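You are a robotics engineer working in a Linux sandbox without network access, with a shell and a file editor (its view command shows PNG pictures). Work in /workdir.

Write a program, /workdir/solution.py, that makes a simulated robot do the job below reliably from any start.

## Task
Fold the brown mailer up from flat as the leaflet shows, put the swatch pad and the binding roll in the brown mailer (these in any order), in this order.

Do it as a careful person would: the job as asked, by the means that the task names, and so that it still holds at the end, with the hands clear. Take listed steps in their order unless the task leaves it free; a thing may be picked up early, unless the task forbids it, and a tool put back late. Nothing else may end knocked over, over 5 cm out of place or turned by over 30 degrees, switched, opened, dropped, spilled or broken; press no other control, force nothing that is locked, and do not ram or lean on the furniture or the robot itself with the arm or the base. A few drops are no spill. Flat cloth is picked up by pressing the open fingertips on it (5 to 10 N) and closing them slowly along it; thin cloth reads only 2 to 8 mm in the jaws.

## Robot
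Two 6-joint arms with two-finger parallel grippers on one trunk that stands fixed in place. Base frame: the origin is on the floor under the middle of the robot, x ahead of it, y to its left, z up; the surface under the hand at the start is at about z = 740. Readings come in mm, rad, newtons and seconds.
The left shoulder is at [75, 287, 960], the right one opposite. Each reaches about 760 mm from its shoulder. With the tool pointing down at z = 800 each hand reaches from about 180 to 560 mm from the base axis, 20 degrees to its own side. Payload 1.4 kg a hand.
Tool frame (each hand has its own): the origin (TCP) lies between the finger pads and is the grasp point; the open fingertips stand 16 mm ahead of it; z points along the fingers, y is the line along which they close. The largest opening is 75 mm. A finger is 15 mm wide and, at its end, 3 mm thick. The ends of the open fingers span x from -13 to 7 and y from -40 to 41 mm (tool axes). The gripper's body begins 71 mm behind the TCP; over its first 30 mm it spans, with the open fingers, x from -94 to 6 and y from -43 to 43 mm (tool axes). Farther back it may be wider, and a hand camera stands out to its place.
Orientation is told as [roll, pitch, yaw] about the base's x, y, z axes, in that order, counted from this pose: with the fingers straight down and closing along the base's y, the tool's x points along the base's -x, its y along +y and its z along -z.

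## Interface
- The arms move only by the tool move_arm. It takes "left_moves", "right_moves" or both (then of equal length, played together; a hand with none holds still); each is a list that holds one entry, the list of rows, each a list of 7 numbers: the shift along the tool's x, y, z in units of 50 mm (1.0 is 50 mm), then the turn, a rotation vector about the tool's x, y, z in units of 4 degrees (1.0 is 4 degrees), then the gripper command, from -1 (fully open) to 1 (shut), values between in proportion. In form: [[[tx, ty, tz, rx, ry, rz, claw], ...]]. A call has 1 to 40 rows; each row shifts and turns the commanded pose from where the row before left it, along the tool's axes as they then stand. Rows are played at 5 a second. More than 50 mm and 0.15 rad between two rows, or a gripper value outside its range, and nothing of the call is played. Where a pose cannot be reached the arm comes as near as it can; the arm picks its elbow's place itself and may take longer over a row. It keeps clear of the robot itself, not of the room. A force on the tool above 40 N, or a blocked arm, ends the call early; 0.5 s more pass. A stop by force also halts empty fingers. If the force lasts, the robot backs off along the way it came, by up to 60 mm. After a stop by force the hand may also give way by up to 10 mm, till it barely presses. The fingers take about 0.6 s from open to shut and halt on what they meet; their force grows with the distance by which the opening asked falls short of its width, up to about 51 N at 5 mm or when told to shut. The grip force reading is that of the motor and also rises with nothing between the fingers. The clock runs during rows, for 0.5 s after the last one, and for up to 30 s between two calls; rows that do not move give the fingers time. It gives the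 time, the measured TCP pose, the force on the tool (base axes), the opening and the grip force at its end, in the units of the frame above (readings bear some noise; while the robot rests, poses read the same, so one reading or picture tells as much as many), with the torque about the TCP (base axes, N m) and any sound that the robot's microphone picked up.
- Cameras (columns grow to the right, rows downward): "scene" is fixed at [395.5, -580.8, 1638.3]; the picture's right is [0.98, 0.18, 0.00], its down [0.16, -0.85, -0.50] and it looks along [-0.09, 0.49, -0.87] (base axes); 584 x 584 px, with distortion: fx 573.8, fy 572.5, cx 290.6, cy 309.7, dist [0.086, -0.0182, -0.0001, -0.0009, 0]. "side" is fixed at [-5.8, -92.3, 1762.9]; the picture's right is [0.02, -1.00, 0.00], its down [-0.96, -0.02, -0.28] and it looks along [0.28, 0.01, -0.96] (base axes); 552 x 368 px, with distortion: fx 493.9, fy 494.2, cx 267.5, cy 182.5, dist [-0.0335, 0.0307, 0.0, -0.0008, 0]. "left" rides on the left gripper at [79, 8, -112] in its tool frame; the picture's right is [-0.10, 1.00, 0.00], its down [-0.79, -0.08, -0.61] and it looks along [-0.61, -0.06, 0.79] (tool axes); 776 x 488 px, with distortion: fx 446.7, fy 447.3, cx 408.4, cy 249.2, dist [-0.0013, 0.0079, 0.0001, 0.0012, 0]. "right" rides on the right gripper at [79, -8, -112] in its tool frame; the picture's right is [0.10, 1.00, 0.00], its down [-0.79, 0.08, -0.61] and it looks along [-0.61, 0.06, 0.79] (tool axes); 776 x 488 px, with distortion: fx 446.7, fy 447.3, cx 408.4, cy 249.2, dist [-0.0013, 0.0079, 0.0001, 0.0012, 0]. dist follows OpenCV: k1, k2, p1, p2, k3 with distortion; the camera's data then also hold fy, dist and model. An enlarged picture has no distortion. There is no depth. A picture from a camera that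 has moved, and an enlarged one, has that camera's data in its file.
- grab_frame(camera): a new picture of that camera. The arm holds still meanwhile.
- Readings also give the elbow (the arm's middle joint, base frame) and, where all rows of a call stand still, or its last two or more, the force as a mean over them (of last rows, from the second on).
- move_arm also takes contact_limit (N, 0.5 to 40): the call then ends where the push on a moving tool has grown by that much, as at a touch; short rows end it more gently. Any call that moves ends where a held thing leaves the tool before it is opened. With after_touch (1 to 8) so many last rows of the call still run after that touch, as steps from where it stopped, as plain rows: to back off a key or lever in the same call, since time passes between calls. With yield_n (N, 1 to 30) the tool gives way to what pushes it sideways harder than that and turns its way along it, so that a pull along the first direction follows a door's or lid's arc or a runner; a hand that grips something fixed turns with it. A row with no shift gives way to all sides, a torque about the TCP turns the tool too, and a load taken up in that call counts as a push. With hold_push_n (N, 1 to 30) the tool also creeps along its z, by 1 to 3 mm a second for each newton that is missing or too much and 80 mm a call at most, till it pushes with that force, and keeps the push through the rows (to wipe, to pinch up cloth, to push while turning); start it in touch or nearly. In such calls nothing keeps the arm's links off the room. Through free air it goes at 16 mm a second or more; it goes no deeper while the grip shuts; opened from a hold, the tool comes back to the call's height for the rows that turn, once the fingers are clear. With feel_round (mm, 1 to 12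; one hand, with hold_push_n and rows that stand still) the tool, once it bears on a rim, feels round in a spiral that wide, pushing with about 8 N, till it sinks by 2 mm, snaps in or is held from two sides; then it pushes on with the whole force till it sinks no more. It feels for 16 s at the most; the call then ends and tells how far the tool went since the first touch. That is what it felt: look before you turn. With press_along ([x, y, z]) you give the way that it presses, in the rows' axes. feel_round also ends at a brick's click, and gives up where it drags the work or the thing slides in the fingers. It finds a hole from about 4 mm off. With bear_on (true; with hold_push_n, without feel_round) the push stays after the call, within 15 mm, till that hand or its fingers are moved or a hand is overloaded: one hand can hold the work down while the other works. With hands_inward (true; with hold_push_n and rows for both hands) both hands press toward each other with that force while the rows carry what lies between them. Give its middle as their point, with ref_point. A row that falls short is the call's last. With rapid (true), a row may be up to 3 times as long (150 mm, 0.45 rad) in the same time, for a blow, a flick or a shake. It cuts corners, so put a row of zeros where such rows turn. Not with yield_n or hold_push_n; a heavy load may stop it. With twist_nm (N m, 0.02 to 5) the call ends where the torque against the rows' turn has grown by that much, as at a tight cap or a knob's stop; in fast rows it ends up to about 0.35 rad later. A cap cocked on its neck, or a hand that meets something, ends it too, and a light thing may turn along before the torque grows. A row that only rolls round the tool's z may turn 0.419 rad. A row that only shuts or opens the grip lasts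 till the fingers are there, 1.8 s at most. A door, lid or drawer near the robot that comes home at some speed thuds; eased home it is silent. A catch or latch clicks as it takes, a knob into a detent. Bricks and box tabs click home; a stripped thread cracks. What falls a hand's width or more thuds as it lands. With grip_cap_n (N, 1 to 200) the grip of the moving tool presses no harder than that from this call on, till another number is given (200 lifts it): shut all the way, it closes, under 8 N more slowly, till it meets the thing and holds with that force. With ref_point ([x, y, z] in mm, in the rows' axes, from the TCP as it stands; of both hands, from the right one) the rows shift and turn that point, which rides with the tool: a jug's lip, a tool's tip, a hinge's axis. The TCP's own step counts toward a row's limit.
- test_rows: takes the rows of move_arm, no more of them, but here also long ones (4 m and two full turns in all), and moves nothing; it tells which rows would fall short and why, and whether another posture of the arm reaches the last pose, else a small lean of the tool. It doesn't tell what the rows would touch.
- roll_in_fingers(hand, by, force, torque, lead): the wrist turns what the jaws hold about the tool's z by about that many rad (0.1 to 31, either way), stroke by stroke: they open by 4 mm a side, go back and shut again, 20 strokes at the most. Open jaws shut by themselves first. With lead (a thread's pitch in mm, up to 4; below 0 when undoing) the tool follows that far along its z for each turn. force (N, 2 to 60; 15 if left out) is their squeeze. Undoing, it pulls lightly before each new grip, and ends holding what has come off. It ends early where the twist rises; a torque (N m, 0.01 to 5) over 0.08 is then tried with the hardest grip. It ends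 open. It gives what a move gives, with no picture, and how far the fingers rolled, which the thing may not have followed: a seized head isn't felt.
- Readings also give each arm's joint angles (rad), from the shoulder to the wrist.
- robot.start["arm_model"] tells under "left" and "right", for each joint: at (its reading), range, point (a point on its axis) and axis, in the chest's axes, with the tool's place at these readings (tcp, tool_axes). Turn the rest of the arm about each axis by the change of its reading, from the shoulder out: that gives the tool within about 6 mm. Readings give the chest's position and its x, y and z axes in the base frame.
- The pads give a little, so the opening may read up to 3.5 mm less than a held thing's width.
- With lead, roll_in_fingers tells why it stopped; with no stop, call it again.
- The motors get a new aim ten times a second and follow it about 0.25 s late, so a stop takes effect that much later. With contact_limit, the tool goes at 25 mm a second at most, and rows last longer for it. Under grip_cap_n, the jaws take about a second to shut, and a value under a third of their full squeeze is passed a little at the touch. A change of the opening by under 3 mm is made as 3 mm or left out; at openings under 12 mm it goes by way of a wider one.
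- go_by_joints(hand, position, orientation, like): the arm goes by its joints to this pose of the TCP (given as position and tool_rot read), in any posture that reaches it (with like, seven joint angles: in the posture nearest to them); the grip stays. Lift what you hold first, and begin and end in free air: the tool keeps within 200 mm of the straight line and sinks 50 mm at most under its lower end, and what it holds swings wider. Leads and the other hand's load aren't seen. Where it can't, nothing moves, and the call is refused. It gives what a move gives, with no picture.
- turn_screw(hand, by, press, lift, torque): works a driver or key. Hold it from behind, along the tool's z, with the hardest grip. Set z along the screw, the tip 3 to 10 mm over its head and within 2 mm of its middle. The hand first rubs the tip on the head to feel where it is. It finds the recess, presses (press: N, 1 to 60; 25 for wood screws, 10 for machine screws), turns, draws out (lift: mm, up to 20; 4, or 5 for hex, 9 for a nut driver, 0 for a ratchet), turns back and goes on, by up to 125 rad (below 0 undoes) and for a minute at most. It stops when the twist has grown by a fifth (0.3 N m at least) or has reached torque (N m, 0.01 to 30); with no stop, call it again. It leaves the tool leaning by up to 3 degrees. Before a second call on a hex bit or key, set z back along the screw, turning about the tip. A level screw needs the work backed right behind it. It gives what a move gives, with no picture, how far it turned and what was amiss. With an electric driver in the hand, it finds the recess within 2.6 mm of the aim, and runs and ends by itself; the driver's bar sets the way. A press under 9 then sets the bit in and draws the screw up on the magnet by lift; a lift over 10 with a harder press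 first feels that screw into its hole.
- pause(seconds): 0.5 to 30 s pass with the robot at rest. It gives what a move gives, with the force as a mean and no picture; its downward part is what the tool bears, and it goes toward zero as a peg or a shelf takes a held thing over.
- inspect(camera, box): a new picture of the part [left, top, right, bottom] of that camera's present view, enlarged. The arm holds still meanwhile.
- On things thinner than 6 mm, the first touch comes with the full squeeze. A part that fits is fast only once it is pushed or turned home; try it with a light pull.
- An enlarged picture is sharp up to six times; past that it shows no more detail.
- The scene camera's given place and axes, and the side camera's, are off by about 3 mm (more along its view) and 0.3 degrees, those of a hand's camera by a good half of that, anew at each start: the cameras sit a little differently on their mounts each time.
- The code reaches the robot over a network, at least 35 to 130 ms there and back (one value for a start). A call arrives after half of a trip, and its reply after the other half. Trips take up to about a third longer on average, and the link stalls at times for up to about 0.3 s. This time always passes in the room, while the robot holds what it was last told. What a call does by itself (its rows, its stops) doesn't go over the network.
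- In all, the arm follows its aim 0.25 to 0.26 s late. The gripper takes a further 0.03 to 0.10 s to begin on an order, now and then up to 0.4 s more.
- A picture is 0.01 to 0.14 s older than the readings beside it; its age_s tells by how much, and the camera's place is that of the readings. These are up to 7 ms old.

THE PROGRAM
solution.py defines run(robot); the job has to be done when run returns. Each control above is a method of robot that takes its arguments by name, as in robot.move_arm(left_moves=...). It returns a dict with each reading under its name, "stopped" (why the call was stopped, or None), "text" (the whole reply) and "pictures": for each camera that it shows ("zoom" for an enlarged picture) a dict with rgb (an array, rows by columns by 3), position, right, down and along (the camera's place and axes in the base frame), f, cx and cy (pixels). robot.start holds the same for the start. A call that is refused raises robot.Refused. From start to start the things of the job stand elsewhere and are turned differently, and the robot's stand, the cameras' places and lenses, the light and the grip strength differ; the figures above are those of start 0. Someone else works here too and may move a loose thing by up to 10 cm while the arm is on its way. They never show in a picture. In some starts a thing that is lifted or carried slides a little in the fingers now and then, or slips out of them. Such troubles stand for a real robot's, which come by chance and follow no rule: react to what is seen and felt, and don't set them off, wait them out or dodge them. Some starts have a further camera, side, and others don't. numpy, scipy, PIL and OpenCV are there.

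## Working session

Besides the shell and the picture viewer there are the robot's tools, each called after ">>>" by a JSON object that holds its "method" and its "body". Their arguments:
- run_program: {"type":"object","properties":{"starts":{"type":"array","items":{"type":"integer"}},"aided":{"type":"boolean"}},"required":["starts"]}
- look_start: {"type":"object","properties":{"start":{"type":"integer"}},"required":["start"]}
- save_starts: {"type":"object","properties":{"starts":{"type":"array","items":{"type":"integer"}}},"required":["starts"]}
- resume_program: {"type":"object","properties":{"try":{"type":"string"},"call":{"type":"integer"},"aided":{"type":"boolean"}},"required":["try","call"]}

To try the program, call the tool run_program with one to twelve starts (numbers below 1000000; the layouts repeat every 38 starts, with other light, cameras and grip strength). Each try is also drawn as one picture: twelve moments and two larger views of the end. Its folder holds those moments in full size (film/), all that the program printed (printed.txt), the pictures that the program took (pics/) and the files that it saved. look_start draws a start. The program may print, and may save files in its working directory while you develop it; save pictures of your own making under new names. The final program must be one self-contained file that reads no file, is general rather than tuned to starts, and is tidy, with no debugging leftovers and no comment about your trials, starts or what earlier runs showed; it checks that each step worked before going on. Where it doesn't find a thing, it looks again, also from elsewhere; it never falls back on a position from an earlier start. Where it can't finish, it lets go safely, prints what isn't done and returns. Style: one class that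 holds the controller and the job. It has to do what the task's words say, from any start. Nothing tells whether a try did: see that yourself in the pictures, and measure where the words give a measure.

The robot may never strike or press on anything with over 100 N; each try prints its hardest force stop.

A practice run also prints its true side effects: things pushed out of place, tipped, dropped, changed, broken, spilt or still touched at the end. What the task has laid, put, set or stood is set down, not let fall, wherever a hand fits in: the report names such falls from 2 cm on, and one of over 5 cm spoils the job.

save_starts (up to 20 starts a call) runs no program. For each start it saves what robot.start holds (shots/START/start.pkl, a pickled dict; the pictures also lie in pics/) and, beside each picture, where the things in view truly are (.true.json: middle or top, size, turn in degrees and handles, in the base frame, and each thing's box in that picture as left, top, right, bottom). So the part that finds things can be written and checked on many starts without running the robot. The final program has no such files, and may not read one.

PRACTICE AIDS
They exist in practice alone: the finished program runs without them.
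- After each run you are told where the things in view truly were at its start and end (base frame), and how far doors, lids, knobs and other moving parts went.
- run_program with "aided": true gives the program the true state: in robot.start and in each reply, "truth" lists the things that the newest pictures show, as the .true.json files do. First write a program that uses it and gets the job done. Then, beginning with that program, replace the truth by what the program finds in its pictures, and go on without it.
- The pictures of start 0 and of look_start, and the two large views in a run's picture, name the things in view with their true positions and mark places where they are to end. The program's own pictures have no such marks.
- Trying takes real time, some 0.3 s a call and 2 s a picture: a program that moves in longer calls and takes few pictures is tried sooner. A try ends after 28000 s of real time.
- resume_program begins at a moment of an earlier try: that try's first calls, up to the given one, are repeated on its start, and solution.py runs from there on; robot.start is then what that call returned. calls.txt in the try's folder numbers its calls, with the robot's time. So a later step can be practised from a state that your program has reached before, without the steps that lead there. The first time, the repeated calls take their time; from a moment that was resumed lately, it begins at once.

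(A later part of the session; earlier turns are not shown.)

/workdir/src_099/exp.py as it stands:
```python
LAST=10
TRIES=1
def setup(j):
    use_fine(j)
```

```bash
cd /workdir && cat src/b_arm.py src/c_see.py
```

```text
class MailerJob:
    """The controller of both arms and the job that they do."""

    def __init__(self, robot):
        self.robot = robot
        self.reading = robot.start
        self.errors = {hand: np.zeros(len(ARM_ERRORS)) for hand in HANDS}
        self.order, self.aim, self.push, self.mount = {}, {}, {}, {}
        self.opening = {hand: JAWS for hand in HANDS}
        self.pose = np.zeros(3)
        self.angles = {}
        self.clicks = 0
        self.things = {}
        self.table = self.clutter = None
        for hand in HANDS:
            self.take_stock(hand)
            view, (place, turn) = view_of(robot.start['pictures'][hand]), self.read_pose(hand)
            self.mount[hand] = (view.position - place) @ turn, view.axes @ turn

    # ---- Kinematics

    @staticmethod
    def shoulder(hand):
        return vec(60, 300 * SIDE[hand], 960)

    def forward(self, hand, q):
        """The TCP's place and turn, and a point on each joint's axis with that axis."""
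        heading = spin((0, 0, np.degrees(q[0])))
        out, across = heading[:, 0], heading[:, 1]
        shoulder = self.shoulder(hand) + 20 * out
        elbow = shoulder + UPPER_ARM * (np.sin(q[1]) * out + np.cos(q[1]) * UP)
        bend = q[1] + q[2] - FOREARM_KINK
        wrist = elbow + FOREARM * (np.sin(bend) * out + np.cos(bend) * UP)
        pitched = heading @ spin((0, np.degrees(q[1:4].sum()) - 90, 0))
        flange = wrist + WRIST * pitched[:, 0]
        turn = (pitched @ spin((0, 0, np.degrees(q[4]))) @ spin((-np.degrees(q[5]), 0, 0))
                @ spin((0, 90, 0)))
        points = np.array([self.shoulder(hand), shoulder, elbow, wrist, flange, flange])
        axes = np.array([UP, across, across, across, pitched[:, 2], -turn[:, 2]])
        return flange + turn @ WRIST_TO_TCP, turn, points, axes

    def inverse(self, hand, place, turn):
        """The joint angles of a pose, and how far (mm) it lies inside the arm's reach."""
        flange = place - turn @ WRIST_TO_TCP - self.shoulder(hand)
        heading = np.arctan2(flange[1], flange[0])
        out = vec(np.cos(heading), np.sin(heading), 0)
        across = vec(-out[1], out[0], 0)
        pitch = np.arctan2(-turn[2, 2], turn[:, 2] @ out)
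        ahead = np.cos(pitch) * out - np.sin(pitch) * UP
        above = np.sin(pitch) * out + np.cos(pitch) * UP
        wrist = flange - WRIST * ahead - 20 * out
        span = np.linalg.norm(wrist)
        bend = np.arccos(np.clip((span ** 2 - UPPER_ARM ** 2 - FOREARM ** 2)
                                 / (2 * UPPER_ARM * FOREARM), -1, 1))
        lift = (np.arctan2(wrist @ out, wrist[2])
                - np.arctan2(FOREARM * np.sin(bend), UPPER_ARM + FOREARM * np.cos(bend)))
        elbow = bend + FOREARM_KINK
        q = vec(heading, lift, elbow, pitch - lift - elbow + np.pi / 2,
                np.arcsin(np.clip(turn[:, 2] @ across, -1, 1)),
                np.arctan2(-turn[:, 1] @ above, -turn[:, 0] @ above))
        room = 200 * np.minimum(q - JOINT_MIN, JOINT_MAX - q).min()
        return q, min(room, UPPER_ARM + FOREARM - span)

    def posture(self, hand, place, turn, push=NO_PUSH):
        """A pose's joint angles, and the joints' torques from the arm's weight and from a push."""
        q = self.inverse(hand, place, turn)[0]
        _, _, points, axes = self.forward(hand, q)

        def torques(at, force):
            return (np.cross(at - points, force) * axes).sum(1) / 1000

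        weight = sum(torques(centre, -9.81 * mass * UP) * (np.arange(6) < joints)
                     for centre, mass, joints in ((points[2], 1.0, 2), (points[3], 0.8, 3),
                                                  (points[4], 0.4, 4),
                                                  (place + turn @ (-44, 0, -120), 1.0, 6)))
        return q, weight, torques(place + turn @ push.ref, push.force)

    def corrected(self, hand, posture, errors):
        """Where the tool truly is when the motors read this posture."""
        q, weight, effort = posture
        load = weight - effort
        off = errors[:6] + (SAG + errors[6:12]) * load + errors[12:18] * np.tanh(load / 0.05)
        place, turn, _, _ = self.forward(hand, q + np.radians(off))
        foot, tilt = self.shoulder(hand), spin(errors[18:21])
        return foot + tilt @ (place - foot) + errors[21:24], tilt @ turn

    def order_for(self, hand, place, turn, push):
        """The pose to order so that the soft arm truly gets there and pushes with that force."""
        order_place, order_turn = place, turn
        for _ in range(3):
            posture = self.posture(hand, order_place, order_turn, push)
            got_place, got_turn = self.corrected(hand, posture, self.errors[hand])
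            order_place = order_place + place - got_place
            order_turn = turn @ got_turn.T @ order_turn
        q, room = self.inverse(hand, order_place, order_turn)
        if room < 0:
            raise Trouble(f'the {hand} hand cannot reach {place.round()}')
        return self.forward(hand, np.clip(q + posture[2] / STIFFNESS, JOINT_MIN, JOINT_MAX))[:2]

    # ---- Readings

    def read_pose(self, hand):
        turn = Rotation.from_euler('xyz', self.reading[f'{hand}_tool_rot']).as_matrix()
        return vec(*self.reading[f'{hand}_position']), turn @ FINGERS_DOWN

    def true_pose(self, hand):
        return self.corrected(hand, self.posture(hand, *self.read_pose(hand), self.push[hand]),
                              self.errors[hand])

    def take_stock(self, hand):
        """Plans the hand's next move from where it stands now."""
        self.push[hand] = NO_PUSH
        self.order[hand] = Order(*self.read_pose(hand), self.opening[hand])
        self.aim[hand] = self.true_pose(hand)

    def frame(self, hand, pose=None):
        """The origin and axes of the mailer's frame, and the mirror for this hand's side."""
        x, y, yaw = self.pose if pose is None else pose
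        mirror = np.diag([1.0, SIDE[hand], 1.0])
        return vec(x, y, TABLE), spin((0, 0, yaw)) @ mirror, mirror

    def tip(self, hand, ref=TIP):
        """Where a point of the tool is in the mailer's frame."""
        origin, axes, mirror = self.frame(hand)
        place, turn = self.true_pose(hand)
        return (place + turn @ mirror @ ref - origin) @ axes

    def width(self, hand):
        return self.reading[f'{hand}_grip_width']

    # ---- Moves

    def target(self, hand, step, pose=None):
        """The TCP's place and turn in the base frame at a step."""
        origin, axes, mirror = self.frame(hand, pose)
        turn = self.aim[hand][1] if step.turn is None else axes @ step.turn @ mirror
        return origin + axes @ step.point - turn @ mirror @ step.ref, turn

    def room(self, hand, steps, pose=None):
        """How far (mm) the worst of these steps lies inside the arm's reach."""
        return min(self.inverse(hand, *self.target(hand, step, pose))[1] for step in steps)

    def row(self, hand, place, turn, opening, push=NO_PUSH):
        """Takes this as the hand's new aim, and gives the order that leads there."""
        order = Order(*self.order_for(hand, place, turn, push), opening)
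        self.aim[hand], self.opening[hand], self.push[hand] = (place, turn), opening, push
        return order

    def straight(self, hand, steps):
        """The orders that go through the steps on straight lines."""
        _, axes, mirror = self.frame(hand)
        rows = []
        for step in steps:
            ref = mirror @ step.ref
            (place, turn), opening, push = self.aim[hand], self.opening[hand], self.push[hand].force
            goal_place, goal_turn = self.target(hand, step)
            start = place + turn @ ref
            shift, swing = goal_place + goal_turn @ ref - start, spin_of(turn.T @ goal_turn)
            spread = 0 if step.opening is None else step.opening - opening
            extra = axes @ step.push - push
            count = int(np.ceil(max(step.rows, np.linalg.norm(shift) / step.speed,
                                    np.linalg.norm(swing) / 7, np.linalg.norm(extra) / 8)))
            for part in np.arange(1, count + 1) / count:
                now = turn @ spin(swing * part)
                rows.append(self.row(hand, start + shift * part - now @ ref, now,
                                     opening + spread * part, Push(push + extra * part, ref)))
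        return rows

    def play(self, orders, carrying=False, **options):
        """Plays each hand's orders, and takes them up again where a mere brush has ended them."""
        moving = list(orders)
        for _ in range(8):
            stop, orders = self.send(orders, options)
            if not stop:
                return
            meant = {hand: orders.get(hand) or [self.order[hand]] for hand in HANDS}
            for hand in HANDS:
                self.order[hand] = Order(*self.read_pose(hand), self.order[hand].opening)
            if carrying or 'held thing' not in stop:
                break
            self.note('brush')
            orders = {hand: some[:1] + some for hand, some in meant.items()}
        for hand in HANDS:
            if hand in moving:
                self.take_stock(hand)
            else:
                self.send({hand: meant[hand][-1:] * 3}, {})
        raise Trouble(f'a move ended early ({stop})')

    def send(self, orders, options):
        """Calls move_arm; if it stops, tells why and which orders are left."""
        rows = {hand: subdivide([self.order[hand], *some]) for hand, some in orders.items()}
        count = max(map(len, rows.values()))
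        rows = {hand: some + some[-1:] * (count - len(some)) for hand, some in rows.items()}
        for first in range(0, count - 1, 40):
            self.reading = self.robot.move_arm(**options, **{
                f'{hand}_moves': [list(map(row_between, some[first:first + 40], some[first + 1:]))]
                for hand, some in rows.items()})
            self.clicks += self.reading['text'].count('click')
            stop = self.reading['stopped'] or ''.join(key for key in self.reading if 'reach' in key)
            if stop:
                reached = first + int((re.findall(r'row (\d+)', stop) or [1])[0])
                return stop, {hand: some[reached:] for hand, some in rows.items()}
        self.order.update({hand: some[-1] for hand, some in rows.items()})
        return None, {}

    def move(self, hand, *steps, **options):
        self.play({hand: self.straight(hand, steps)}, **options)

    def grip(self, hand, opening, **options):
        """Opens or shuts the fingers in one go, with the arm held still."""
        self.opening[hand] = opening
        self.play({hand: [self.order[hand]._replace(opening=opening)] * 4}, **options)

    def land(self, hand, step, **options):
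        """Lowers the tool onto what lies at a step, and tells how much higher it was met."""
        self.move(hand, step._replace(point=step.point + 9 * UP),
                  step._replace(push=-3 * UP, speed=2.5), step._replace(push=-3 * UP), **options)
        return self.tip(hand, step.ref)[2] - step.point[2]

    def lack(self, hand, step):
        """The further push that would bring the soft arm to this step's point."""
        _, axes, mirror = self.frame(hand)
        place, turn, points, hinges = self.forward(hand, self.inverse(hand, *self.aim[hand])[0])
        levers = np.cross(hinges, place + turn @ mirror @ step.ref - points) @ axes
        give = levers.T * (1 / STIFFNESS + np.radians(SAG)) @ levers / 1000
        return np.linalg.solve(give + 0.2 * np.eye(3), step.point - self.tip(hand, step.ref))

    def follow(self, hand, *legs):
        """Moves leg by leg against the card's spring, and adds the push that has been lacking."""
        extra = np.zeros(3)
        for leg in legs:
            self.move(hand, *(step._replace(push=step.push + extra) for step in leg))
            self.note(f'leg {leg[-1].point.round()} {(leg[-1].push + extra).round()}')
            extra += np.clip(0.75 * self.lack(hand, leg[-1]), -5, 5)
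            extra *= 16 / max(np.linalg.norm(extra), 16)

    def swing(self, hand, step):
        """The orders that turn the joints evenly to a step, through free air."""
        start = self.inverse(hand, *self.aim[hand])[0]
        goal = self.inverse(hand, *self.target(hand, step))[0]
        path = [self.forward(hand, q)[:2] for q in np.linspace(start, goal, 9)]
        length = sum(max(np.linalg.norm(b[0] - a[0]) / 42,
                         np.linalg.norm(spin_of(a[1].T @ b[1])) / 7.5)
                     for a, b in zip(path, path[1:]))
        opening = self.opening[hand] if step.opening is None else step.opening
        return [self.row(hand, *self.forward(hand, q)[:2], opening)
                for q in np.linspace(start, goal, int(length) + 2)[1:]]

    def travel(self, hand, *steps, **options):
        self.play({hand: [row for step in steps for row in self.swing(hand, step)]}, **options)

    def wait(self, seconds):
        self.reading = self.robot.pause(seconds=seconds)

    # ---- Seeing

    def picture(self, camera):
        return self.robot.grab_frame(camera=camera)['pictures'][camera]

    def shoot(self, hand):
        """The arm's posture, and a picture of the hand's camera placed in the tool's frame."""
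        view = view_of(self.picture(hand))
        position, axes = self.mount[hand]
        turn = view.axes.T @ axes
        return (self.posture(hand, view.position - turn @ position, turn, self.push[hand]),
                view._replace(position=position, axes=axes))

    def sight(self, hand, shot, errors=None):
        """The view of a shot, from where the camera truly was."""
        errors = self.errors[hand] if errors is None else errors
        place, turn = self.corrected(hand, shot[0], errors)
        mount = nudged(shot[1], errors[24:])
        return mount._replace(position=place + turn @ mount.position, axes=mount.axes @ turn.T)

    def within_reach(self, hand, step):
        """The step, drawn lower or toward the hand's shoulder as far as its reach asks."""
        origin, axes, _ = self.frame(hand)
        home = ((self.shoulder(hand) + (150, 0, 0) - origin) @ axes - step.point) * (1, 1, 0)
        for back in np.arange(0, 1, 0.05):
            for height in (step.point[2], min(step.point[2], 130)):
                nearer = step._replace(point=vec(*step.point[:2], height) + back * home)
                if self.room(hand, [nearer]) > 20:
                    return nearer
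        raise Trouble(f'the {hand} hand cannot get above the mailer')

    def find_blank(self):
        """The blank's rough pose: from the fixed cameras if they show it, else from the hands."""
        def best_of(pictures):
            return max((seek_mailer(view_of(picture), vec(360, 100, 0), {}, 230, 60)
                        for picture in pictures), key=lambda found: found[1])

        pose, score = best_of(picture for name, picture in self.robot.start['pictures'].items()
                              if name not in HANDS)
        for v in (260, 120):
            if score > 0.25:
                break
            self.pose = vec(360, 0, 0)
            self.play({hand: self.swing(hand, Step((-60, v, 230), tool(-35))) for hand in HANDS})
            pose, score = best_of(map(self.picture, ('scene', *HANDS)))
        if score < 0.15:
            raise Trouble('the flat mailer is not to be seen')
        return pose

    def survey(self):
        """Views the blank from many postures, to learn its pose and both arms' errors."""
        blank = self.find_blank()
        self.pose = vec(max(blank[0], 380), blank[1], np.clip(blank[2], 5, 15))
        shots = []
        for point, turn in SURVEY:
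            step = Step(point, tool(*turn))
            self.play({hand: self.swing(hand, self.within_reach(hand, step)) for hand in HANDS})
            shots += [(hand, self.shoot(hand)) for hand in HANDS]
        fits = [align(seek_camera(self.sight(hand, shot), blank), blank, {}, (3, 15), (0, 0), {},
                      (20, 12, 6, 3)) for hand, shot in shots]
        blank = self.calibrate(blank, shots, [fit.edges for fit in fits])
        edges = [find_edges(self.sight(hand, shot), blank, {}, 5) for hand, shot in shots]
        self.pose = self.calibrate(blank, shots, edges)
        return [self.sight(hand, shot) for hand, shot in shots]

    def calibrate(self, blank, shots, edges):
        """Fits both arms' errors and the blank's pose to the edges found in the shots."""
        used = [(hand, shot, found) for (hand, shot), found in zip(shots, edges)
                if len(found.chosen) > 50]
        if min(sum(hand == each for each, _, _ in used) for hand in HANDS) < 5:
            raise Trouble('the hands do not see enough of the blank')
        doubt = np.r_[20, 20, 3, ARM_ERRORS, ARM_ERRORS]

        def unpack(x):
            return blank + (x * doubt)[:3], dict(zip(HANDS, np.split((x * doubt)[3:], 2)))

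        def misses(x):
            pose, errors = unpack(x)
            return 0.3 * np.concatenate([x] + [
                misfit(self.sight(hand, shot, errors[hand]), pose, {}, found)
                for hand, shot, found in used])

        start = np.r_[0, 0, 0, self.errors['left'], self.errors['right']] / doubt
        result = least_squares(misses, start, loss='soft_l1', f_scale=0.3, max_nfev=15)
        if np.median(abs(result.fun[len(doubt):])) > 0.3 * 2.5:
            raise Trouble('the pictures of the blank do not agree')
        pose, self.errors = unpack(result.x)
        for hand in HANDS:
            self.aim[hand] = self.true_pose(hand)
        return pose

    def look(self, hand, *creases, locate=True, far=0):
        """Brings these creases' angles, and the mailer's pose, up to date from a new picture."""
        view = self.sight(hand, self.shoot(hand))
        fit = read_mailer(view, self.pose, self.angles, creases)
        agreed = agreement(*fit[:3])
        if locate and agreed < 0.6:
            pose = seek_mailer(view, self.pose, self.angles, max(far, 30), 30)[0]
            other = read_mailer(view, pose, self.angles, creases)
            if agreement(*other[:3]) > max(agreed + 0.2, 0.7):
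                fit = other
            if not far and np.linalg.norm(fit.pose - self.pose) > 15:
                raise Trouble('the mailer has moved')
        self.angles.update({crease: fit.angles[crease] for crease in creases})
        if locate and len(fit.edges.chosen) > 25:
            self.pose = fit.pose
            self.angles.update({wall: fit.angles[wall] for wall in ('front', 'back')
                                if fit.angle_doubt.get(wall, 9) < 1.5})
        return fit
```

```bash
cd /workdir && cat src/d_job.py src/harness.py src/fine.py src/exp.py
```

```text
    # ---- Trying and checking

    def park(self, hand):
        self.travel(hand, self.within_reach(hand, OVERVIEW))

    def review(self, hand, *creases):
        """Looks at the whole mailer from the hand's parking place."""
        self.park(hand)
        self.look(hand, *creases, far=120)

    def withdraw(self, hand):
        """Lets go, and draws the hand back along its fingers and up."""
        self.take_stock(hand)
        if self.reading[f'{hand}_finger_force'] > 5 and self.width(hand) > 2:
            self.grip(hand, min(self.width(hand) + 14, JAWS), grip_cap_n=200)
        origin, axes, _ = self.frame(hand)
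        for back, height in ((45, 70), (25, 120)):
            point = self.tip(hand) - back * self.aim[hand][1][:, 2] @ axes
            with suppress(Trouble):
                self.move(hand, Step(np.maximum(point, (-999, -999, height)), speed=15))

    def bend(self, hand, crease, least, action, *details):
        """Repeats an action till a crease is seen to stay at that angle at least."""
        for _ in range(4):
            try:
                action(hand, *details)
            except Trouble as trouble:
                self.note(f'TROUBLE {trouble}')
                self.withdraw(hand)
                self.review(hand, crease)
            if self.angles[crease] >= least:
                return
            self.note(f'RETRY {crease}')
        raise Trouble(f'the crease of the {crease} panel does not stay folded')

    def hold(self, hand, spot, turn, opening=50, pull=(0, 0)):
        """Pins the mailer's floor to the table with the fingertips."""
        point = vec(*spot, CARD + 2)
        self.travel(hand, Step(point + (-30, 10, 85), tool(*turn), opening))
        self.move(hand, Step(point + 6 * UP), Step(point, speed=3),
                  Step(point, push=-6 * UP, rows=2))
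        self.move(hand, Step(self.tip(hand), push=(*pull, -20 if opening else -14), rows=3))
        self.note('hold')

    def unhold(self, hand):
        origin, axes, _ = self.frame(hand)
        place, turn = self.aim[hand]
        point = (place + turn @ TIP - origin) @ axes
        self.move(hand, Step(point, rows=4), Step(point + 8 * UP, speed=5),
                  Step(point + (-30, 10, 85)))
        self.park(hand)

    # ---- Front and back wall

    def crease_wall(self, hand, wall):
        """Breaks a wall's crease: one finger stands on the blank, the other lifts the rim."""
        s, v, lean, height, top = (1, 113, -7, 55.5, 35) if wall == 'back' else (-1, 65, 0, 58, 32)
        rest = np.radians(max(self.angles.get(wall, 0), 0))
        ahead = 70.8 - height * np.cos(rest)
        rim = height * np.sin(rest)
        first = max(np.degrees(np.arcsin((rim - 7) / 71)), 0) if rim > 3 else -2
        bite = min(rim, 7)

        def step(roll, opening=None, push=(0, 0, 0), above=0, **more):
            sin, cos = np.sin(np.radians(roll)), np.cos(np.radians(roll))
            gap = opening or ahead * cos - 1.5 + np.sqrt(height ** 2 - (bite + ahead * sin) ** 2)
            return Step((s * (64 - ahead - above * sin), v, CARD + 2 + above * cos),
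                        tool(-90, -s * roll, lean), opening or gap - 18, push,
                        (0, -s * gap / 2, 16), **more)

        self.travel(hand, step(first, JAWS, above=80))
        self.look(hand)
        self.move(hand, step(first, JAWS, above=12), step(first, JAWS, speed=4),
                  step(first, JAWS, -26 * UP))
        self.note(f'down {first:.0f}')
        self.move(hand, step(first, push=-26 * UP), grip_cap_n=18 if rim < 3 else 11)
        for roll in np.linspace(first, top, 5)[1:]:
            self.move(hand, step(roll, push=(-s * min(3 + roll / 8, 7), 0, -26), rows=3),
                      grip_cap_n=18 if roll < 18 and rim < 3 else 12)
            self.note(f'roll{roll:.0f}')
            if self.width(hand) < 54:
                break
        else:
            self.wait(4)
        self.move(hand, step(roll, JAWS, -6 * UP, rows=3), step(max(first, 15), JAWS, -3 * UP),
                  step(15, JAWS, above=80), grip_cap_n=200)
        self.angles[wall] = 14
        if wall == 'back':
            self.look(hand, wall)
        else:
            self.review(hand, wall)

    def overfold(self, hand, wall, v):
        """Presses a wall on till its ears bear on the blank, and waits till its crease has set."""
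        s = 1 if wall == 'back' else -1
        _, axes, mirror = self.frame(hand)
        turn = axes.T @ self.aim[hand][1] @ mirror
        for angle, force in ((136, 6), (142, 8), (146, 10), (149, 12), (149, 12)):
            u, _, z = self.tip(hand)
            radius = np.clip(np.hypot(u - 64 * s, z), 34, 54)
            point = touch([wall], {wall: angle}, (s * (64 + radius), v), turn)
            outward, _, normal = fold({wall: angle})[wall][0].T
            self.move(hand, Step(point, push=force * normal + s * outward * (44 - radius) / 4,
                                 speed=3, rows=3))
            self.note(f'over{angle}')
        self.wait(15)
        self.angles.update({wall: 88, **{f'{side} {wall} ear': -20 - 8 * s for side in HANDS}})

    def lift_lid(self, hand):
        """Takes the lid's wing between the open fingers and swings the back wall up with it."""
        def under(angle, push=2, out=0, above=0):
            # Wall angle, the tool's yaw, roll and twist.
            yaw, roll, twist = blend(angle, [(10, 38, 68, 10), (35, 32, 76, 25), (50, 28, 75, 38),
                                             (70, 20, 68, 52), (90, 14, 62, 65), (120, 15, 62, 72)])
            turn, shift = fold({'back': angle})['back']
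            return Step(turn @ (198, 142 + out, 0) + shift + above * UP,
                        tool(yaw, roll) @ spin((0, 0, twist)), JAWS, push * turn[:, 2],
                        (5.5, JAWS / 2, -24), 12)

        self.review(hand)
        first = max(self.angles['back'] - 4, 9.5)
        self.travel(hand, under(first, 0, 60, 80))
        self.move(hand, under(first, 0, 50, 10), under(first, 0, 40), under(first, 0))
        self.note('under')
        self.move(hand, *map(under, np.linspace(first + 8, 120, 12)))
        self.note('lift')
        self.wait(4)
        self.move(hand, *(under(angle, 0) for angle in range(110, 50, -10)), under(55, 0, 60))
        self.angles['back'] = 60
        self.look(hand, 'back', locate=False)

    def raise_back_wall(self, hand):
        def behind(angle, push=1.5, out=0):
            # Wall angle, the tool's yaw, roll and lean, the spot of the card under the tip.
            *turn, u, v = blend(angle, [(45, 35, 52, 0, 200, 108), (70, 25, 45, 0, 200, 108),
                                        (90, 10, 30, 5, 190, 102), (110, -20, 22, 8, 150, 80),
                                        (125, -55, 22, 10, 112, 62), (132, -70, 22, 10, 108, 60)])
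            turn, normal = tool(*turn), fold({'back': angle})['back'][0][:, 2]
            point = touch(['back', 'lid', 'left wing'], {'back': angle}, (u, v), turn)
            return Step(point + (0, out, 0), turn, 0, push * normal, speed=12)

        first = self.angles['back'] - 8
        self.travel(hand, behind(first, 0, 65))
        self.move(hand, behind(first, 0), *map(behind, np.linspace(first + 5, 132, 16)))
        self.overfold(hand, 'back', 60)
        self.move(hand, *(behind(angle, 0) for angle in range(140, 70, -5)), behind(75, 0, 70))
        self.travel(hand, Step((0, 210, 150), tool(-30, 10, 15)))
        self.look(hand, 'back')

    @staticmethod
    def behind_front_wall(angle, push=3):
        turn, normal = tool(-90, -20, 31), fold({'front': angle})['front'][0][:, 2]
        return Step(touch(['front'], {'front': angle}, (-108, 67), turn), turn, 0, push * normal,
                    speed=10)

    def raise_front_wall(self, hand):
        behind = self.behind_front_wall
        self.review(hand, 'front')
        first = self.angles['front']
        self.travel(hand, Step((-135, 80, 100), behind(0).turn, 0))
        self.move(hand, Step((-138, 67, 30)))
        low = max(self.land(hand, Step(vec(-136, 67, 0))), -1) + 2.5
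        self.note(f'land {low:.1f}')
        self.move(hand, Step((-136, 67, low), rows=3))
        for u, push in ((-124, 0), (-120, 1), (-116, 3), (-115, 5)):
            self.move(hand, behind(30, push)._replace(point=vec(u, 67, low), rows=3))
        self.note('under')
        self.follow(hand, *([behind(angle, 5) for angle in range(last - 15, last + 1, 5)]
                            for last in (45, 70, 90, 110, 130)))
        self.overfold(hand, 'front', 67)
        self.move(hand, *(behind(angle, 0) for angle in range(140, 60, -10)), Step((-95, 90, 100)))
        self.review(hand, 'front')

    def square_front_wall(self, hand):
        """Pushes the front wall upright again, so that its ears sink below the sides' tops."""
        behind = self.behind_front_wall
        above = self.within_reach(hand, Step(behind(62).point + (0, 25, 70), behind(62).turn, 0))
        self.travel(hand, above)
        self.move(hand, behind(62, 0))
        self.follow(hand, [behind(80, 0), behind(97)], [behind(97)], [behind(97)])
        self.wait(3)
        self.move(hand, behind(75, 0), above)
        self.angles['front'] = 85
        self.review(hand, 'front')

    # ---- Ears

    def fold_ear(self, hand, wall):
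        name, ear, s = f'{hand} {wall} ear', f'left {wall} ear', 1 if wall == 'back' else -1
        # Ear angle, the tool's yaw, roll and lean, the tip's place along and up the ear.
        if wall == 'back':
            table = [(-44, 77, 40, -18, 52, 39), (0, 36, 50, -4, 48, 36), (50, 30, 57, 6, 43, 25),
                     (100, 24, 52, 22, 40, 24), (158, 37, 52, 30, 41, 23)]
        elif hand == 'left':
            table = [(-32, 79, 7, -39, 50, 24), (0, 66, 21, -34, 47, 22),
                     (50, 33, 26, -33, 43, 22), (100, 53, 23, -34, 40, 23),
                     (158, 62, 3, -41, 41, 22)]
        else:
            table = [(-32, -98, -33, 34, 51, 22), (0, -107, -44, 31, 48, 22),
                     (50, -111, -36, 34, 43, 22), (100, -64, 18, 42, 41, 22),
                     (158, -86, 16, 48, 41, 22)]

        def on_ear(angle, push=3):
            *turn, along, up = blend(angle, table)
            turn, angles = tool(*turn), {wall: self.angles[wall], ear: angle}
            return Step(touch([ear], angles, (s * (64 + up), 100 + along), turn), turn, 0,
                        push * fold(angles)[ear][0][:, 2], speed=10)

        first = table[0][0]
        if wall == 'back':
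            self.travel(hand, drawn_back(on_ear(first, 0), 95, 25))
            self.look(hand, name)
            first = min(first, self.angles[name] - 16)
        else:
            self.travel(hand, drawn_back(on_ear(first, 0), 35, 60))
        self.move(hand, drawn_back(on_ear(first, 0), 30, 10), on_ear(first, 0))
        self.note('behind')
        self.follow(hand, *([on_ear(last - 12), on_ear(last)] for last in range(-12, 140, 24)),
                    [on_ear(146)], [on_ear(153)], [on_ear(155)])
        self.wait(12)
        self.note('held')
        end = on_ear(72, 0)
        self.move(hand, *(on_ear(angle, 0) for angle in (145, 130, 115, 100, 85)), end,
                  drawn_back(end, 50, 10), self.within_reach(hand, drawn_back(end, 75, 35)))
        self.angles[name] = 90
        if wall == 'back':
            self.look(hand, name, locate=False)
        self.review(hand, *[name] * (wall == 'front'))

    # ---- Side walls

    def side_step(self, hand, v, z, roll, opening, finger=0, push=(0, 0), shift=0, **more):
        """A step across a side wall, with the least lean toward the robot that the reach allows."""
        for lean in range(14, 52, 3):
            u = -15 + (lean - 14) / 2
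            if self.room(hand, [Step((u, *spot), tool(0, 0, lean))
                                for spot in ((92, 66), (92, 10), (66, 66))]) > 15:
                break
        return Step(vec(u + shift, v, z + 5.5 * np.sin(np.radians(lean))), tool(0, roll, lean),
                    opening, vec(0, *push), (0, finger * opening / 2, 16), **more)

    def raise_side(self, hand):
        """Bends a side's rim up off the table, gets a finger under it and swings the side up."""
        step = partial(self.side_step, hand)
        self.travel(hand, step(225, 90, 12, JAWS, 1))
        self.look(hand)
        table = max(self.land(hand, step(233, 0, 12, JAWS, 1)), -3)
        self.move(hand, step(233, table, 12, JAWS, 1, (0, -3)),
                  step(225, table, 12, JAWS, 1, (-8, -3), speed=2))
        self.note(f'rim {table:.1f}')
        self.move(hand, *(step(164 + 60 * np.cos(angle), table + 60 * np.sin(angle), 12, JAWS, 1,
                               (-7, 0)) for angle in np.radians((6, 14, 22, 30, 36, 41, 45))))
        self.note('lift')
        self.wait(3)
        self.move(hand, step(220, 38, 20, JAWS, 1, speed=8), step(240, 30, 38, JAWS, 1, speed=8))
        self.angles.update({f'{hand} outer': 0, f'{hand} top': 0, f'{hand} inner': 12})
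        self.look(hand, f'{hand} inner', locate=False)
        if self.angles[f'{hand} inner'] < 6:
            raise Trouble('the rim of the side has not come up')
        self.move(hand, step(236, 12, 38, JAWS, 1), step(232, table + 3.5, 38, JAWS, 1, speed=3),
                  step(217, table + 3.5, 38, JAWS, 1, (-2, 0), speed=4))
        self.note('under')
        for v, z in ((210, 16), (190, 42), (166, 62), (133, 79), (102, 88)):
            self.move(hand, step(v, z, 38, JAWS, 1, speed=8))
        self.note('up')
        self.wait(5)
        self.move(hand, step(150, 78, 38, JAWS, 1, speed=12), step(215, 60, 38, JAWS, 1, speed=14),
                  step(235, 95, 38, JAWS, 1))
        self.angles.update({f'{hand} outer': 46, f'{hand} top': 6, f'{hand} inner': 10})
        self.look(hand, f'{hand} outer', locate=False)

    def trace(self, hand, finger, *path):
        """Leads a fingertip across a side: each entry is its v and z, roll, opening and push."""
        for v, z, roll, opening, *push in path:
            self.move(hand, self.side_step(hand, v, z, roll, opening, finger, push, speed=7, rows=3))
            self.note(f'{v},{z}')

    def crease_top(self, hand):
        """Breaks a side's top crease over the ears, and folds it on with the side leaning out."""
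        step = partial(self.side_step, hand)
        self.travel(hand, step(235, 95, 45, 13, 1))
        self.move(hand, step(205, 55, 45, 13, -1))
        self.trace(hand, -1, (160, 64, 42, 13, -1, 0), (128, 82, 36, 13, -2, 0),
                   (101, 89, 30, 13, -3, 0), (86, 85, 20, 13, -3, -2), (76, 77, 10, 13, -2, -3),
                   (93, 75, 10, 13, 0, -3), (107, 68, 10, 13, 1, -3), (119, 58, 10, 13, 1, -3),
                   (129, 47, 10, 13, 0, -3))
        self.wait(5)
        self.note('held')
        self.trace(hand, -1, (145, 62, 15, 13, 0, 0), (175, 70, 25, 13, 0, 0))
        self.angles.update({f'{hand} outer': 35, f'{hand} top': 60, f'{hand} inner': 8})

    def roll_side(self, hand):
        """Pushes a side upright between the open fingertips and rolls its inner wall over."""
        step = partial(self.side_step, hand)
        self.move(hand, step(185, 115, 45, self.opening[hand], -1), step(175, 66, 50, 66, -1, rows=4))
        self.trace(hand, -1, (150, 66, 50, 66, 0, 0), (122, 74, 50, 64, -1, 0),
                   (104, 77, 50, 57, -2, 0), (86, 76, 46, 50, -3, 0), (68, 70, 34, 45, -4, -1),
                   (67, 59, 22, 43, -3, -4), (69, 43, 12, 37, -2, -4), (73, 30, 0, 33, -1, -2),
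                   (85, 23, 0, 22, 0, 0))

    def pinch_side(self, hand):
        """Squeezes a side shut and draws its inner wall down, so that the tabs enter the slots."""
        for z in (18, 13, 11):
            self.move(hand, Step(self.tip(hand), push=-8 * UP, rows=2))
            self.grip(hand, 0, grip_cap_n=200)
            self.wait(1)
            self.note('pinch')
            if self.width(hand) < 11:
                break
            self.move(hand, Step(self.tip(hand), rows=2))
            self.grip(hand, self.width(hand) + 11)
            self.move(hand, self.side_step(hand, 99, z, 0, self.opening[hand], speed=5, rows=2))
        if not 6 < self.width(hand) < 11:
            raise Trouble('the side is not between the fingers')
        clicks = self.clicks
        for cap in (26, 22, 19, 17, 15, 13):
            if self.clicks >= clicks + 2 or self.tip(hand)[2] < 13:
                break
            self.move(hand, Step(self.tip(hand), push=-28 * UP, rows=3), grip_cap_n=cap)
            self.note(f'slide{cap}')
        self.move(hand, Step(self.tip(hand), rows=3))
        self.grip(hand, 26, grip_cap_n=200)
        self.move(hand, self.side_step(hand, 100, 78, 0, 26))

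    def press_side(self, hand, shift):
        step = partial(self.side_step, hand, shift=shift)
        self.move(hand, step(100, 78, 0, 0, rows=4))
        self.land(hand, step(99, 62, 0, 0))
        for force in (14, 22):
            self.move(hand, Step(self.tip(hand), push=-force * UP, rows=3))
            self.note(f'press{force}')
        self.move(hand, step(99.5, 66, 0, 0, rows=3), step(100, 82, 0, 0))

    def close_side(self, hand):
        """Rolls a side shut and presses it down till both its tabs have clicked home."""
        home = self.clicks + 2
        self.crease_top(hand)
        for _ in range(4):
            try:
                self.roll_side(hand)
                self.pinch_side(hand)
                self.press_side(hand, 0)
                if self.clicks == home - 1:
                    self.press_side(hand, 25)
                self.move(hand, self.side_step(hand, 130, 130, 10, 0))
            except Trouble as trouble:
                self.note(f'TROUBLE {trouble}')
                self.withdraw(hand)
            angles = (90, 90, 90) if self.clicks >= home else (50, 37, 70)
            self.angles.update(zip((f'{hand} outer', f'{hand} top', f'{hand} inner'), angles))
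            self.review(hand)
            if self.clicks >= home:
                self.angles.update(front=88, back=88)
                return
            self.note('RETRY side')
        raise Trouble(f'the tabs of the {hand} side do not click home')

import pickle, glob, builtins, time, traceback, os
np.set_printoptions(precision=1,suppress=True,linewidth=200)
def print(*a):
    with open('notes.txt','a') as f: builtins.print(*a,file=f)
TN={'tuck flap':'tuck','front wall':'front','back wall':'back','lid':'lid'}
for _s in HANDS:
    for _n,_k in [('outer wall','outer'),('wall top','top'),('inner wall','inner'),('front ear','front ear'),('back ear','back ear'),('lid wing','wing')]: TN[f'{_s} {_n}']=f'{_s} {_k}'
MID={'floor':(0,0),'back':(92.9,0),'front':(-92.9,0),'lid':(184.3,0)}
for _s,_k in SIDE.items(): MID.update({_s+' back ear':(91.8,128.4*_k),_s+' front ear':(-91.8,128.4*_k),_s+' inner':(0,196.4*_k),_s+' outer':(0,132.4*_k),_s+' top':(0,164.8*_k),_s+' wing':(186.1,113.4*_k)})
def short(n): return n if ' ' not in n else n[0].upper()+''.join(w[0] for w in n.split()[1:])
def truth_of(truth):
    C={};an={}
    for t in truth or []:
        if t['name'].startswith('brown') and 'centre' in t:
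            n=TN.get(t['name'][13:],'floor');C[n]=t['centre']
            if 'now' in t: an[n]=t['now']
            if n=='floor': fl=t
    return C,an
def plain(x):
    if hasattr(x,'_fields'): return {'__nt':type(x).__name__,'v':[plain(a) for a in x]}
    if isinstance(x,dict): return {k:plain(v) for k,v in x.items()}
    if isinstance(x,(list,tuple)): return type(x)(plain(v) for v in x)
    return x.copy() if isinstance(x,np.ndarray) else x
def unplain(x):
    if isinstance(x,dict): return globals()[x['__nt']](*map(unplain,x['v'])) if '__nt' in x else {k:unplain(v) for k,v in x.items()}
    if isinstance(x,(list,tuple)): return type(x)(unplain(v) for v in x)
    return x
class Spy:
    def __init__(s,robot): s.r=robot;s.start=robot.start;s.angles={};s.C={};s.T={};s.feed(robot.start)
    def feed(s,r):
        if r.get('truth'):
            s.C,an=truth_of(r['truth']);s.angles.update(an);s.T.update({t['name']:t for t in r['truth']})
        return r
    def pose(s):
        F=fold(s.angles);ks=[k for k in MID if k in s.C and abs((F[k][0]@vec(*MID[k],1.4)+F[k][1])[2]+740-s.C[k][2])<2.5]
        if len(ks)<3: return None
        a=np.array([(F[k][0]@vec(*MID[k],1.4)+F[k][1])[:2] for k in ks]);b=np.array([s.C[k][:2] for k in ks]);a0,b0=a-a.mean(0),b-b.mean(0)
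        y=np.degrees(np.arctan2((a0[:,0]*b0[:,1]-a0[:,1]*b0[:,0]).sum(),(a0*b0).sum()))
        return np.r_[b.mean(0)-spin((0,0,y))[:2,:2]@a.mean(0),y]
    def __getattr__(s,n):
        f=getattr(s.r,n);return (lambda **k:s.feed(f(**k))) if callable(f) else f
class Dev(MailerJob):
    gauge=None;use_truth=False
    def __init__(s,robot):
        if robot.start['clock']>0: robot.start={**robot.start,**robot.pause(seconds=.5),'pictures':pickle.load(open('/workdir/shots/0/start.pkl','rb'))['pictures']}
        super().__init__(Spy(robot));s.log=[];s.states={};s.hand='left';s.seen={}
    KEEP=('stages','lastpic','robot','reading','log','states','seen')
    def checkpoint(s,i):
        s.states[i]=dict({k:plain(v) for k,v in s.__dict__.items() if k not in s.KEEP and not callable(v)},_spy=(dict(s.robot.angles),dict(s.robot.T)),_clock=s.reading['clock'],_pos=[s.read_pose(h)[0] for h in HANDS])
        pickle.dump(s.states,open('states.pkl','wb'));print(f'== stage {i} at {s.reading["clock"]:.1f}')
    def restore(s,t0):
        for f in sorted(glob.glob('/workdir/runs/*/states.pkl'))[::-1]:
            S=pickle.load(open(f,'rb'))
            for i,d in sorted(S.items())[::-1]:
                if abs(d['_clock']-t0)<2.5 and sum(np.linalg.norm(p-s.read_pose(h)[0]) for p,h in zip(d['_pos'],HANDS))<3:
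                    s.__dict__.update({k:unplain(v) for k,v in d.items() if k[0]!='_' and k!='use_truth'});s.robot.angles={**d['_spy'][0],**s.robot.angles};s.robot.T={**d['_spy'][1],**s.robot.T}
                    s.order={h:Order(*o[:2],s.opening[h]) for h,o in s.order.items()};s.states={k:v for k,v in S.items() if k<i};print('resumed',f,i);return i
        raise SystemExit('no state')
    def picture(s,c):
        s.lastpic=super().picture(c);return s.lastpic
    def shoot(s,hand):
        shot=super().shoot(hand);p=s.lastpic;v=s.sight(hand,shot)
        s.log.append(dict(cam=hand,pic=p,tag=f"{s.reading['clock']:.0f}",posture=shot[0],mount=shot[1][:2],view=v[:2],pose=s.pose.copy(),angles=dict(s.angles),tpose=s.tpose(),tangles=dict(s.robot.angles),T=dict(s.robot.T),clock=s.reading['clock'],reading={k:v for k,v in s.reading.items() if k not in('pictures','text','truth')}))
        return shot
    def tpose(s):
        t=s.robot.pose()
        return t if t is None or s.gauge is None else s.gauged(t)
    def gauged(s,t): return (t-s.gauge[0])@spin((0,0,s.gauge[1][2]-s.gauge[0][2])).T+s.gauge[1]
    def saw(s,name,pose,score):
        t=s.robot.T.get(name);e=''
        if t and s.gauge is not None:
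            e=pose-s.gauged(vec(*t['centre'][:2],t.get('yaw',0)));e[2]=(e[2]+90)%180-90 if name==PAD else 0;e=f"err{e.round().astype(int)} z{t['centre'][2]:.0f}"+f" tilt{t.get('tilt')}"*bool(t.get('tilt'))
        print(f'   saw{len(s.log)-1} {name[-4:]} {pose.round().astype(int)} {score:.2f} {e}')
    def play(s,rows,**k):
        s.hand=list(rows)[0];super().play(rows,**k)
    def survey(s):
        t=time.process_time();r=super().survey();tp=s.robot.pose()
        if tp is not None: s.gauge=tp,s.pose.copy()
        print('survey',s.pose,'gauge',None if tp is None else s.pose-tp,'cpu',round(time.process_time()-t));return r
    def note(s,text):
        h=s.hand;_,ax,_=s.frame(h);an=s.robot.angles;tp=s.tpose()
        ch=' '.join(f'{short(k)}={v:.0f}' for k,v in an.items() if abs(v-s.seen.get(k,0))>=1.5);s.seen.update({k:v for k,v in an.items() if abs(v-s.seen.get(k,0))>=1.5})
        mv='' if tp is None or np.abs((tp-s.pose)/(2.5,2.5,1)).max()<1 else f'M{np.r_[(tp-s.pose)[:2]@spin((0,0,tp[2]))[:2,:2],tp[2]-s.pose[2]].round().astype(int)}'
        if s.robot.C.get('floor',(0,0,0))[2]>743: mv+=f" UP{s.robot.C['floor'][2]-741:.0f}"
        err=(s.true_pose(h)[0]+s.true_pose(h)[1]@TIP-s.aim[h][0]-s.aim[h][1]@TIP)@ax
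        f=lambda a:','.join(f'{x:.0f}' for x in a)
        print(f"[{s.reading['clock']:.0f}] {text}: {h[0]}({f(s.tip(h))}) e({f(err)}) F({f(vec(*s.reading[h+'_wrist_force'])@ax)}) g{s.width(h):.0f}/{s.reading[h+'_finger_force']:.0f} {ch} {mv} {'CLICK'*s.reading['text'].count('click')}".replace('-0,','0,').replace('-0)','0)'))
    def look(s,hand,*creases,**k):
        f=super().look(hand,*creases,**k);s.hand=hand;s.log[-1].update(creases=creases,k=k);tp=s.tpose()
        s.note(f"look{len(s.log)-1} n{len(f.edges.chosen)} a{agreement(*f[:3]):.2f} "+' '.join(f'{short(c)}:{s.angles[c]:.0f}/{s.robot.angles.get(c,0):.0f}' for c in creases))
        return f
def run(robot):
    t0=robot.start['clock'];j=Dev(robot);first=j.restore(t0) if t0>0 else 0
    try:
        setup(j)
        for i,st in enumerate(j.stages()):
            if first<=i<=LAST: j.checkpoint(i);st()
        j.checkpoint(min(LAST+1,i+1))
    except Exception as e:
        tb=traceback.extract_tb(e.__traceback__);print('EXC',type(e).__name__,str(e)[:200],[f'{t.name}:{t.lineno}' for t in tb[1:]][:6])
        for j.hand in HANDS: j.note('end')
    pickle.dump(plain(j.log),open('log.pkl','wb'))
def use_fine(j):
    def fine(t):
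        a=j.robot.angles;h=j.hand;_,ax,m=j.frame(h);R=ax.T@j.true_pose(h)[1]@m
        f=lambda a:','.join(f'{x:.0f}' for x in a)
        print(f"{t}({f(j.tip(h))})r{np.degrees(np.arcsin(-R[1,2])):.0f} F({f(vec(*j.reading[h+'_wrist_force'])@ax)}) g{j.width(h):.0f}/{j.reading[h+'_finger_force']:.0f} "+' '.join(f'{c}{a.get(k,0):.0f}' for c,k in zip(('o','t','i','fe','be','F','B'),(h+' outer',h+' top',h+' inner',h+' front ear',h+' back ear','front','back'))),'CLICK'*j.reading['text'].count('click'))
    j.note=fine
LAST=1
def setup(j):
    pass
```

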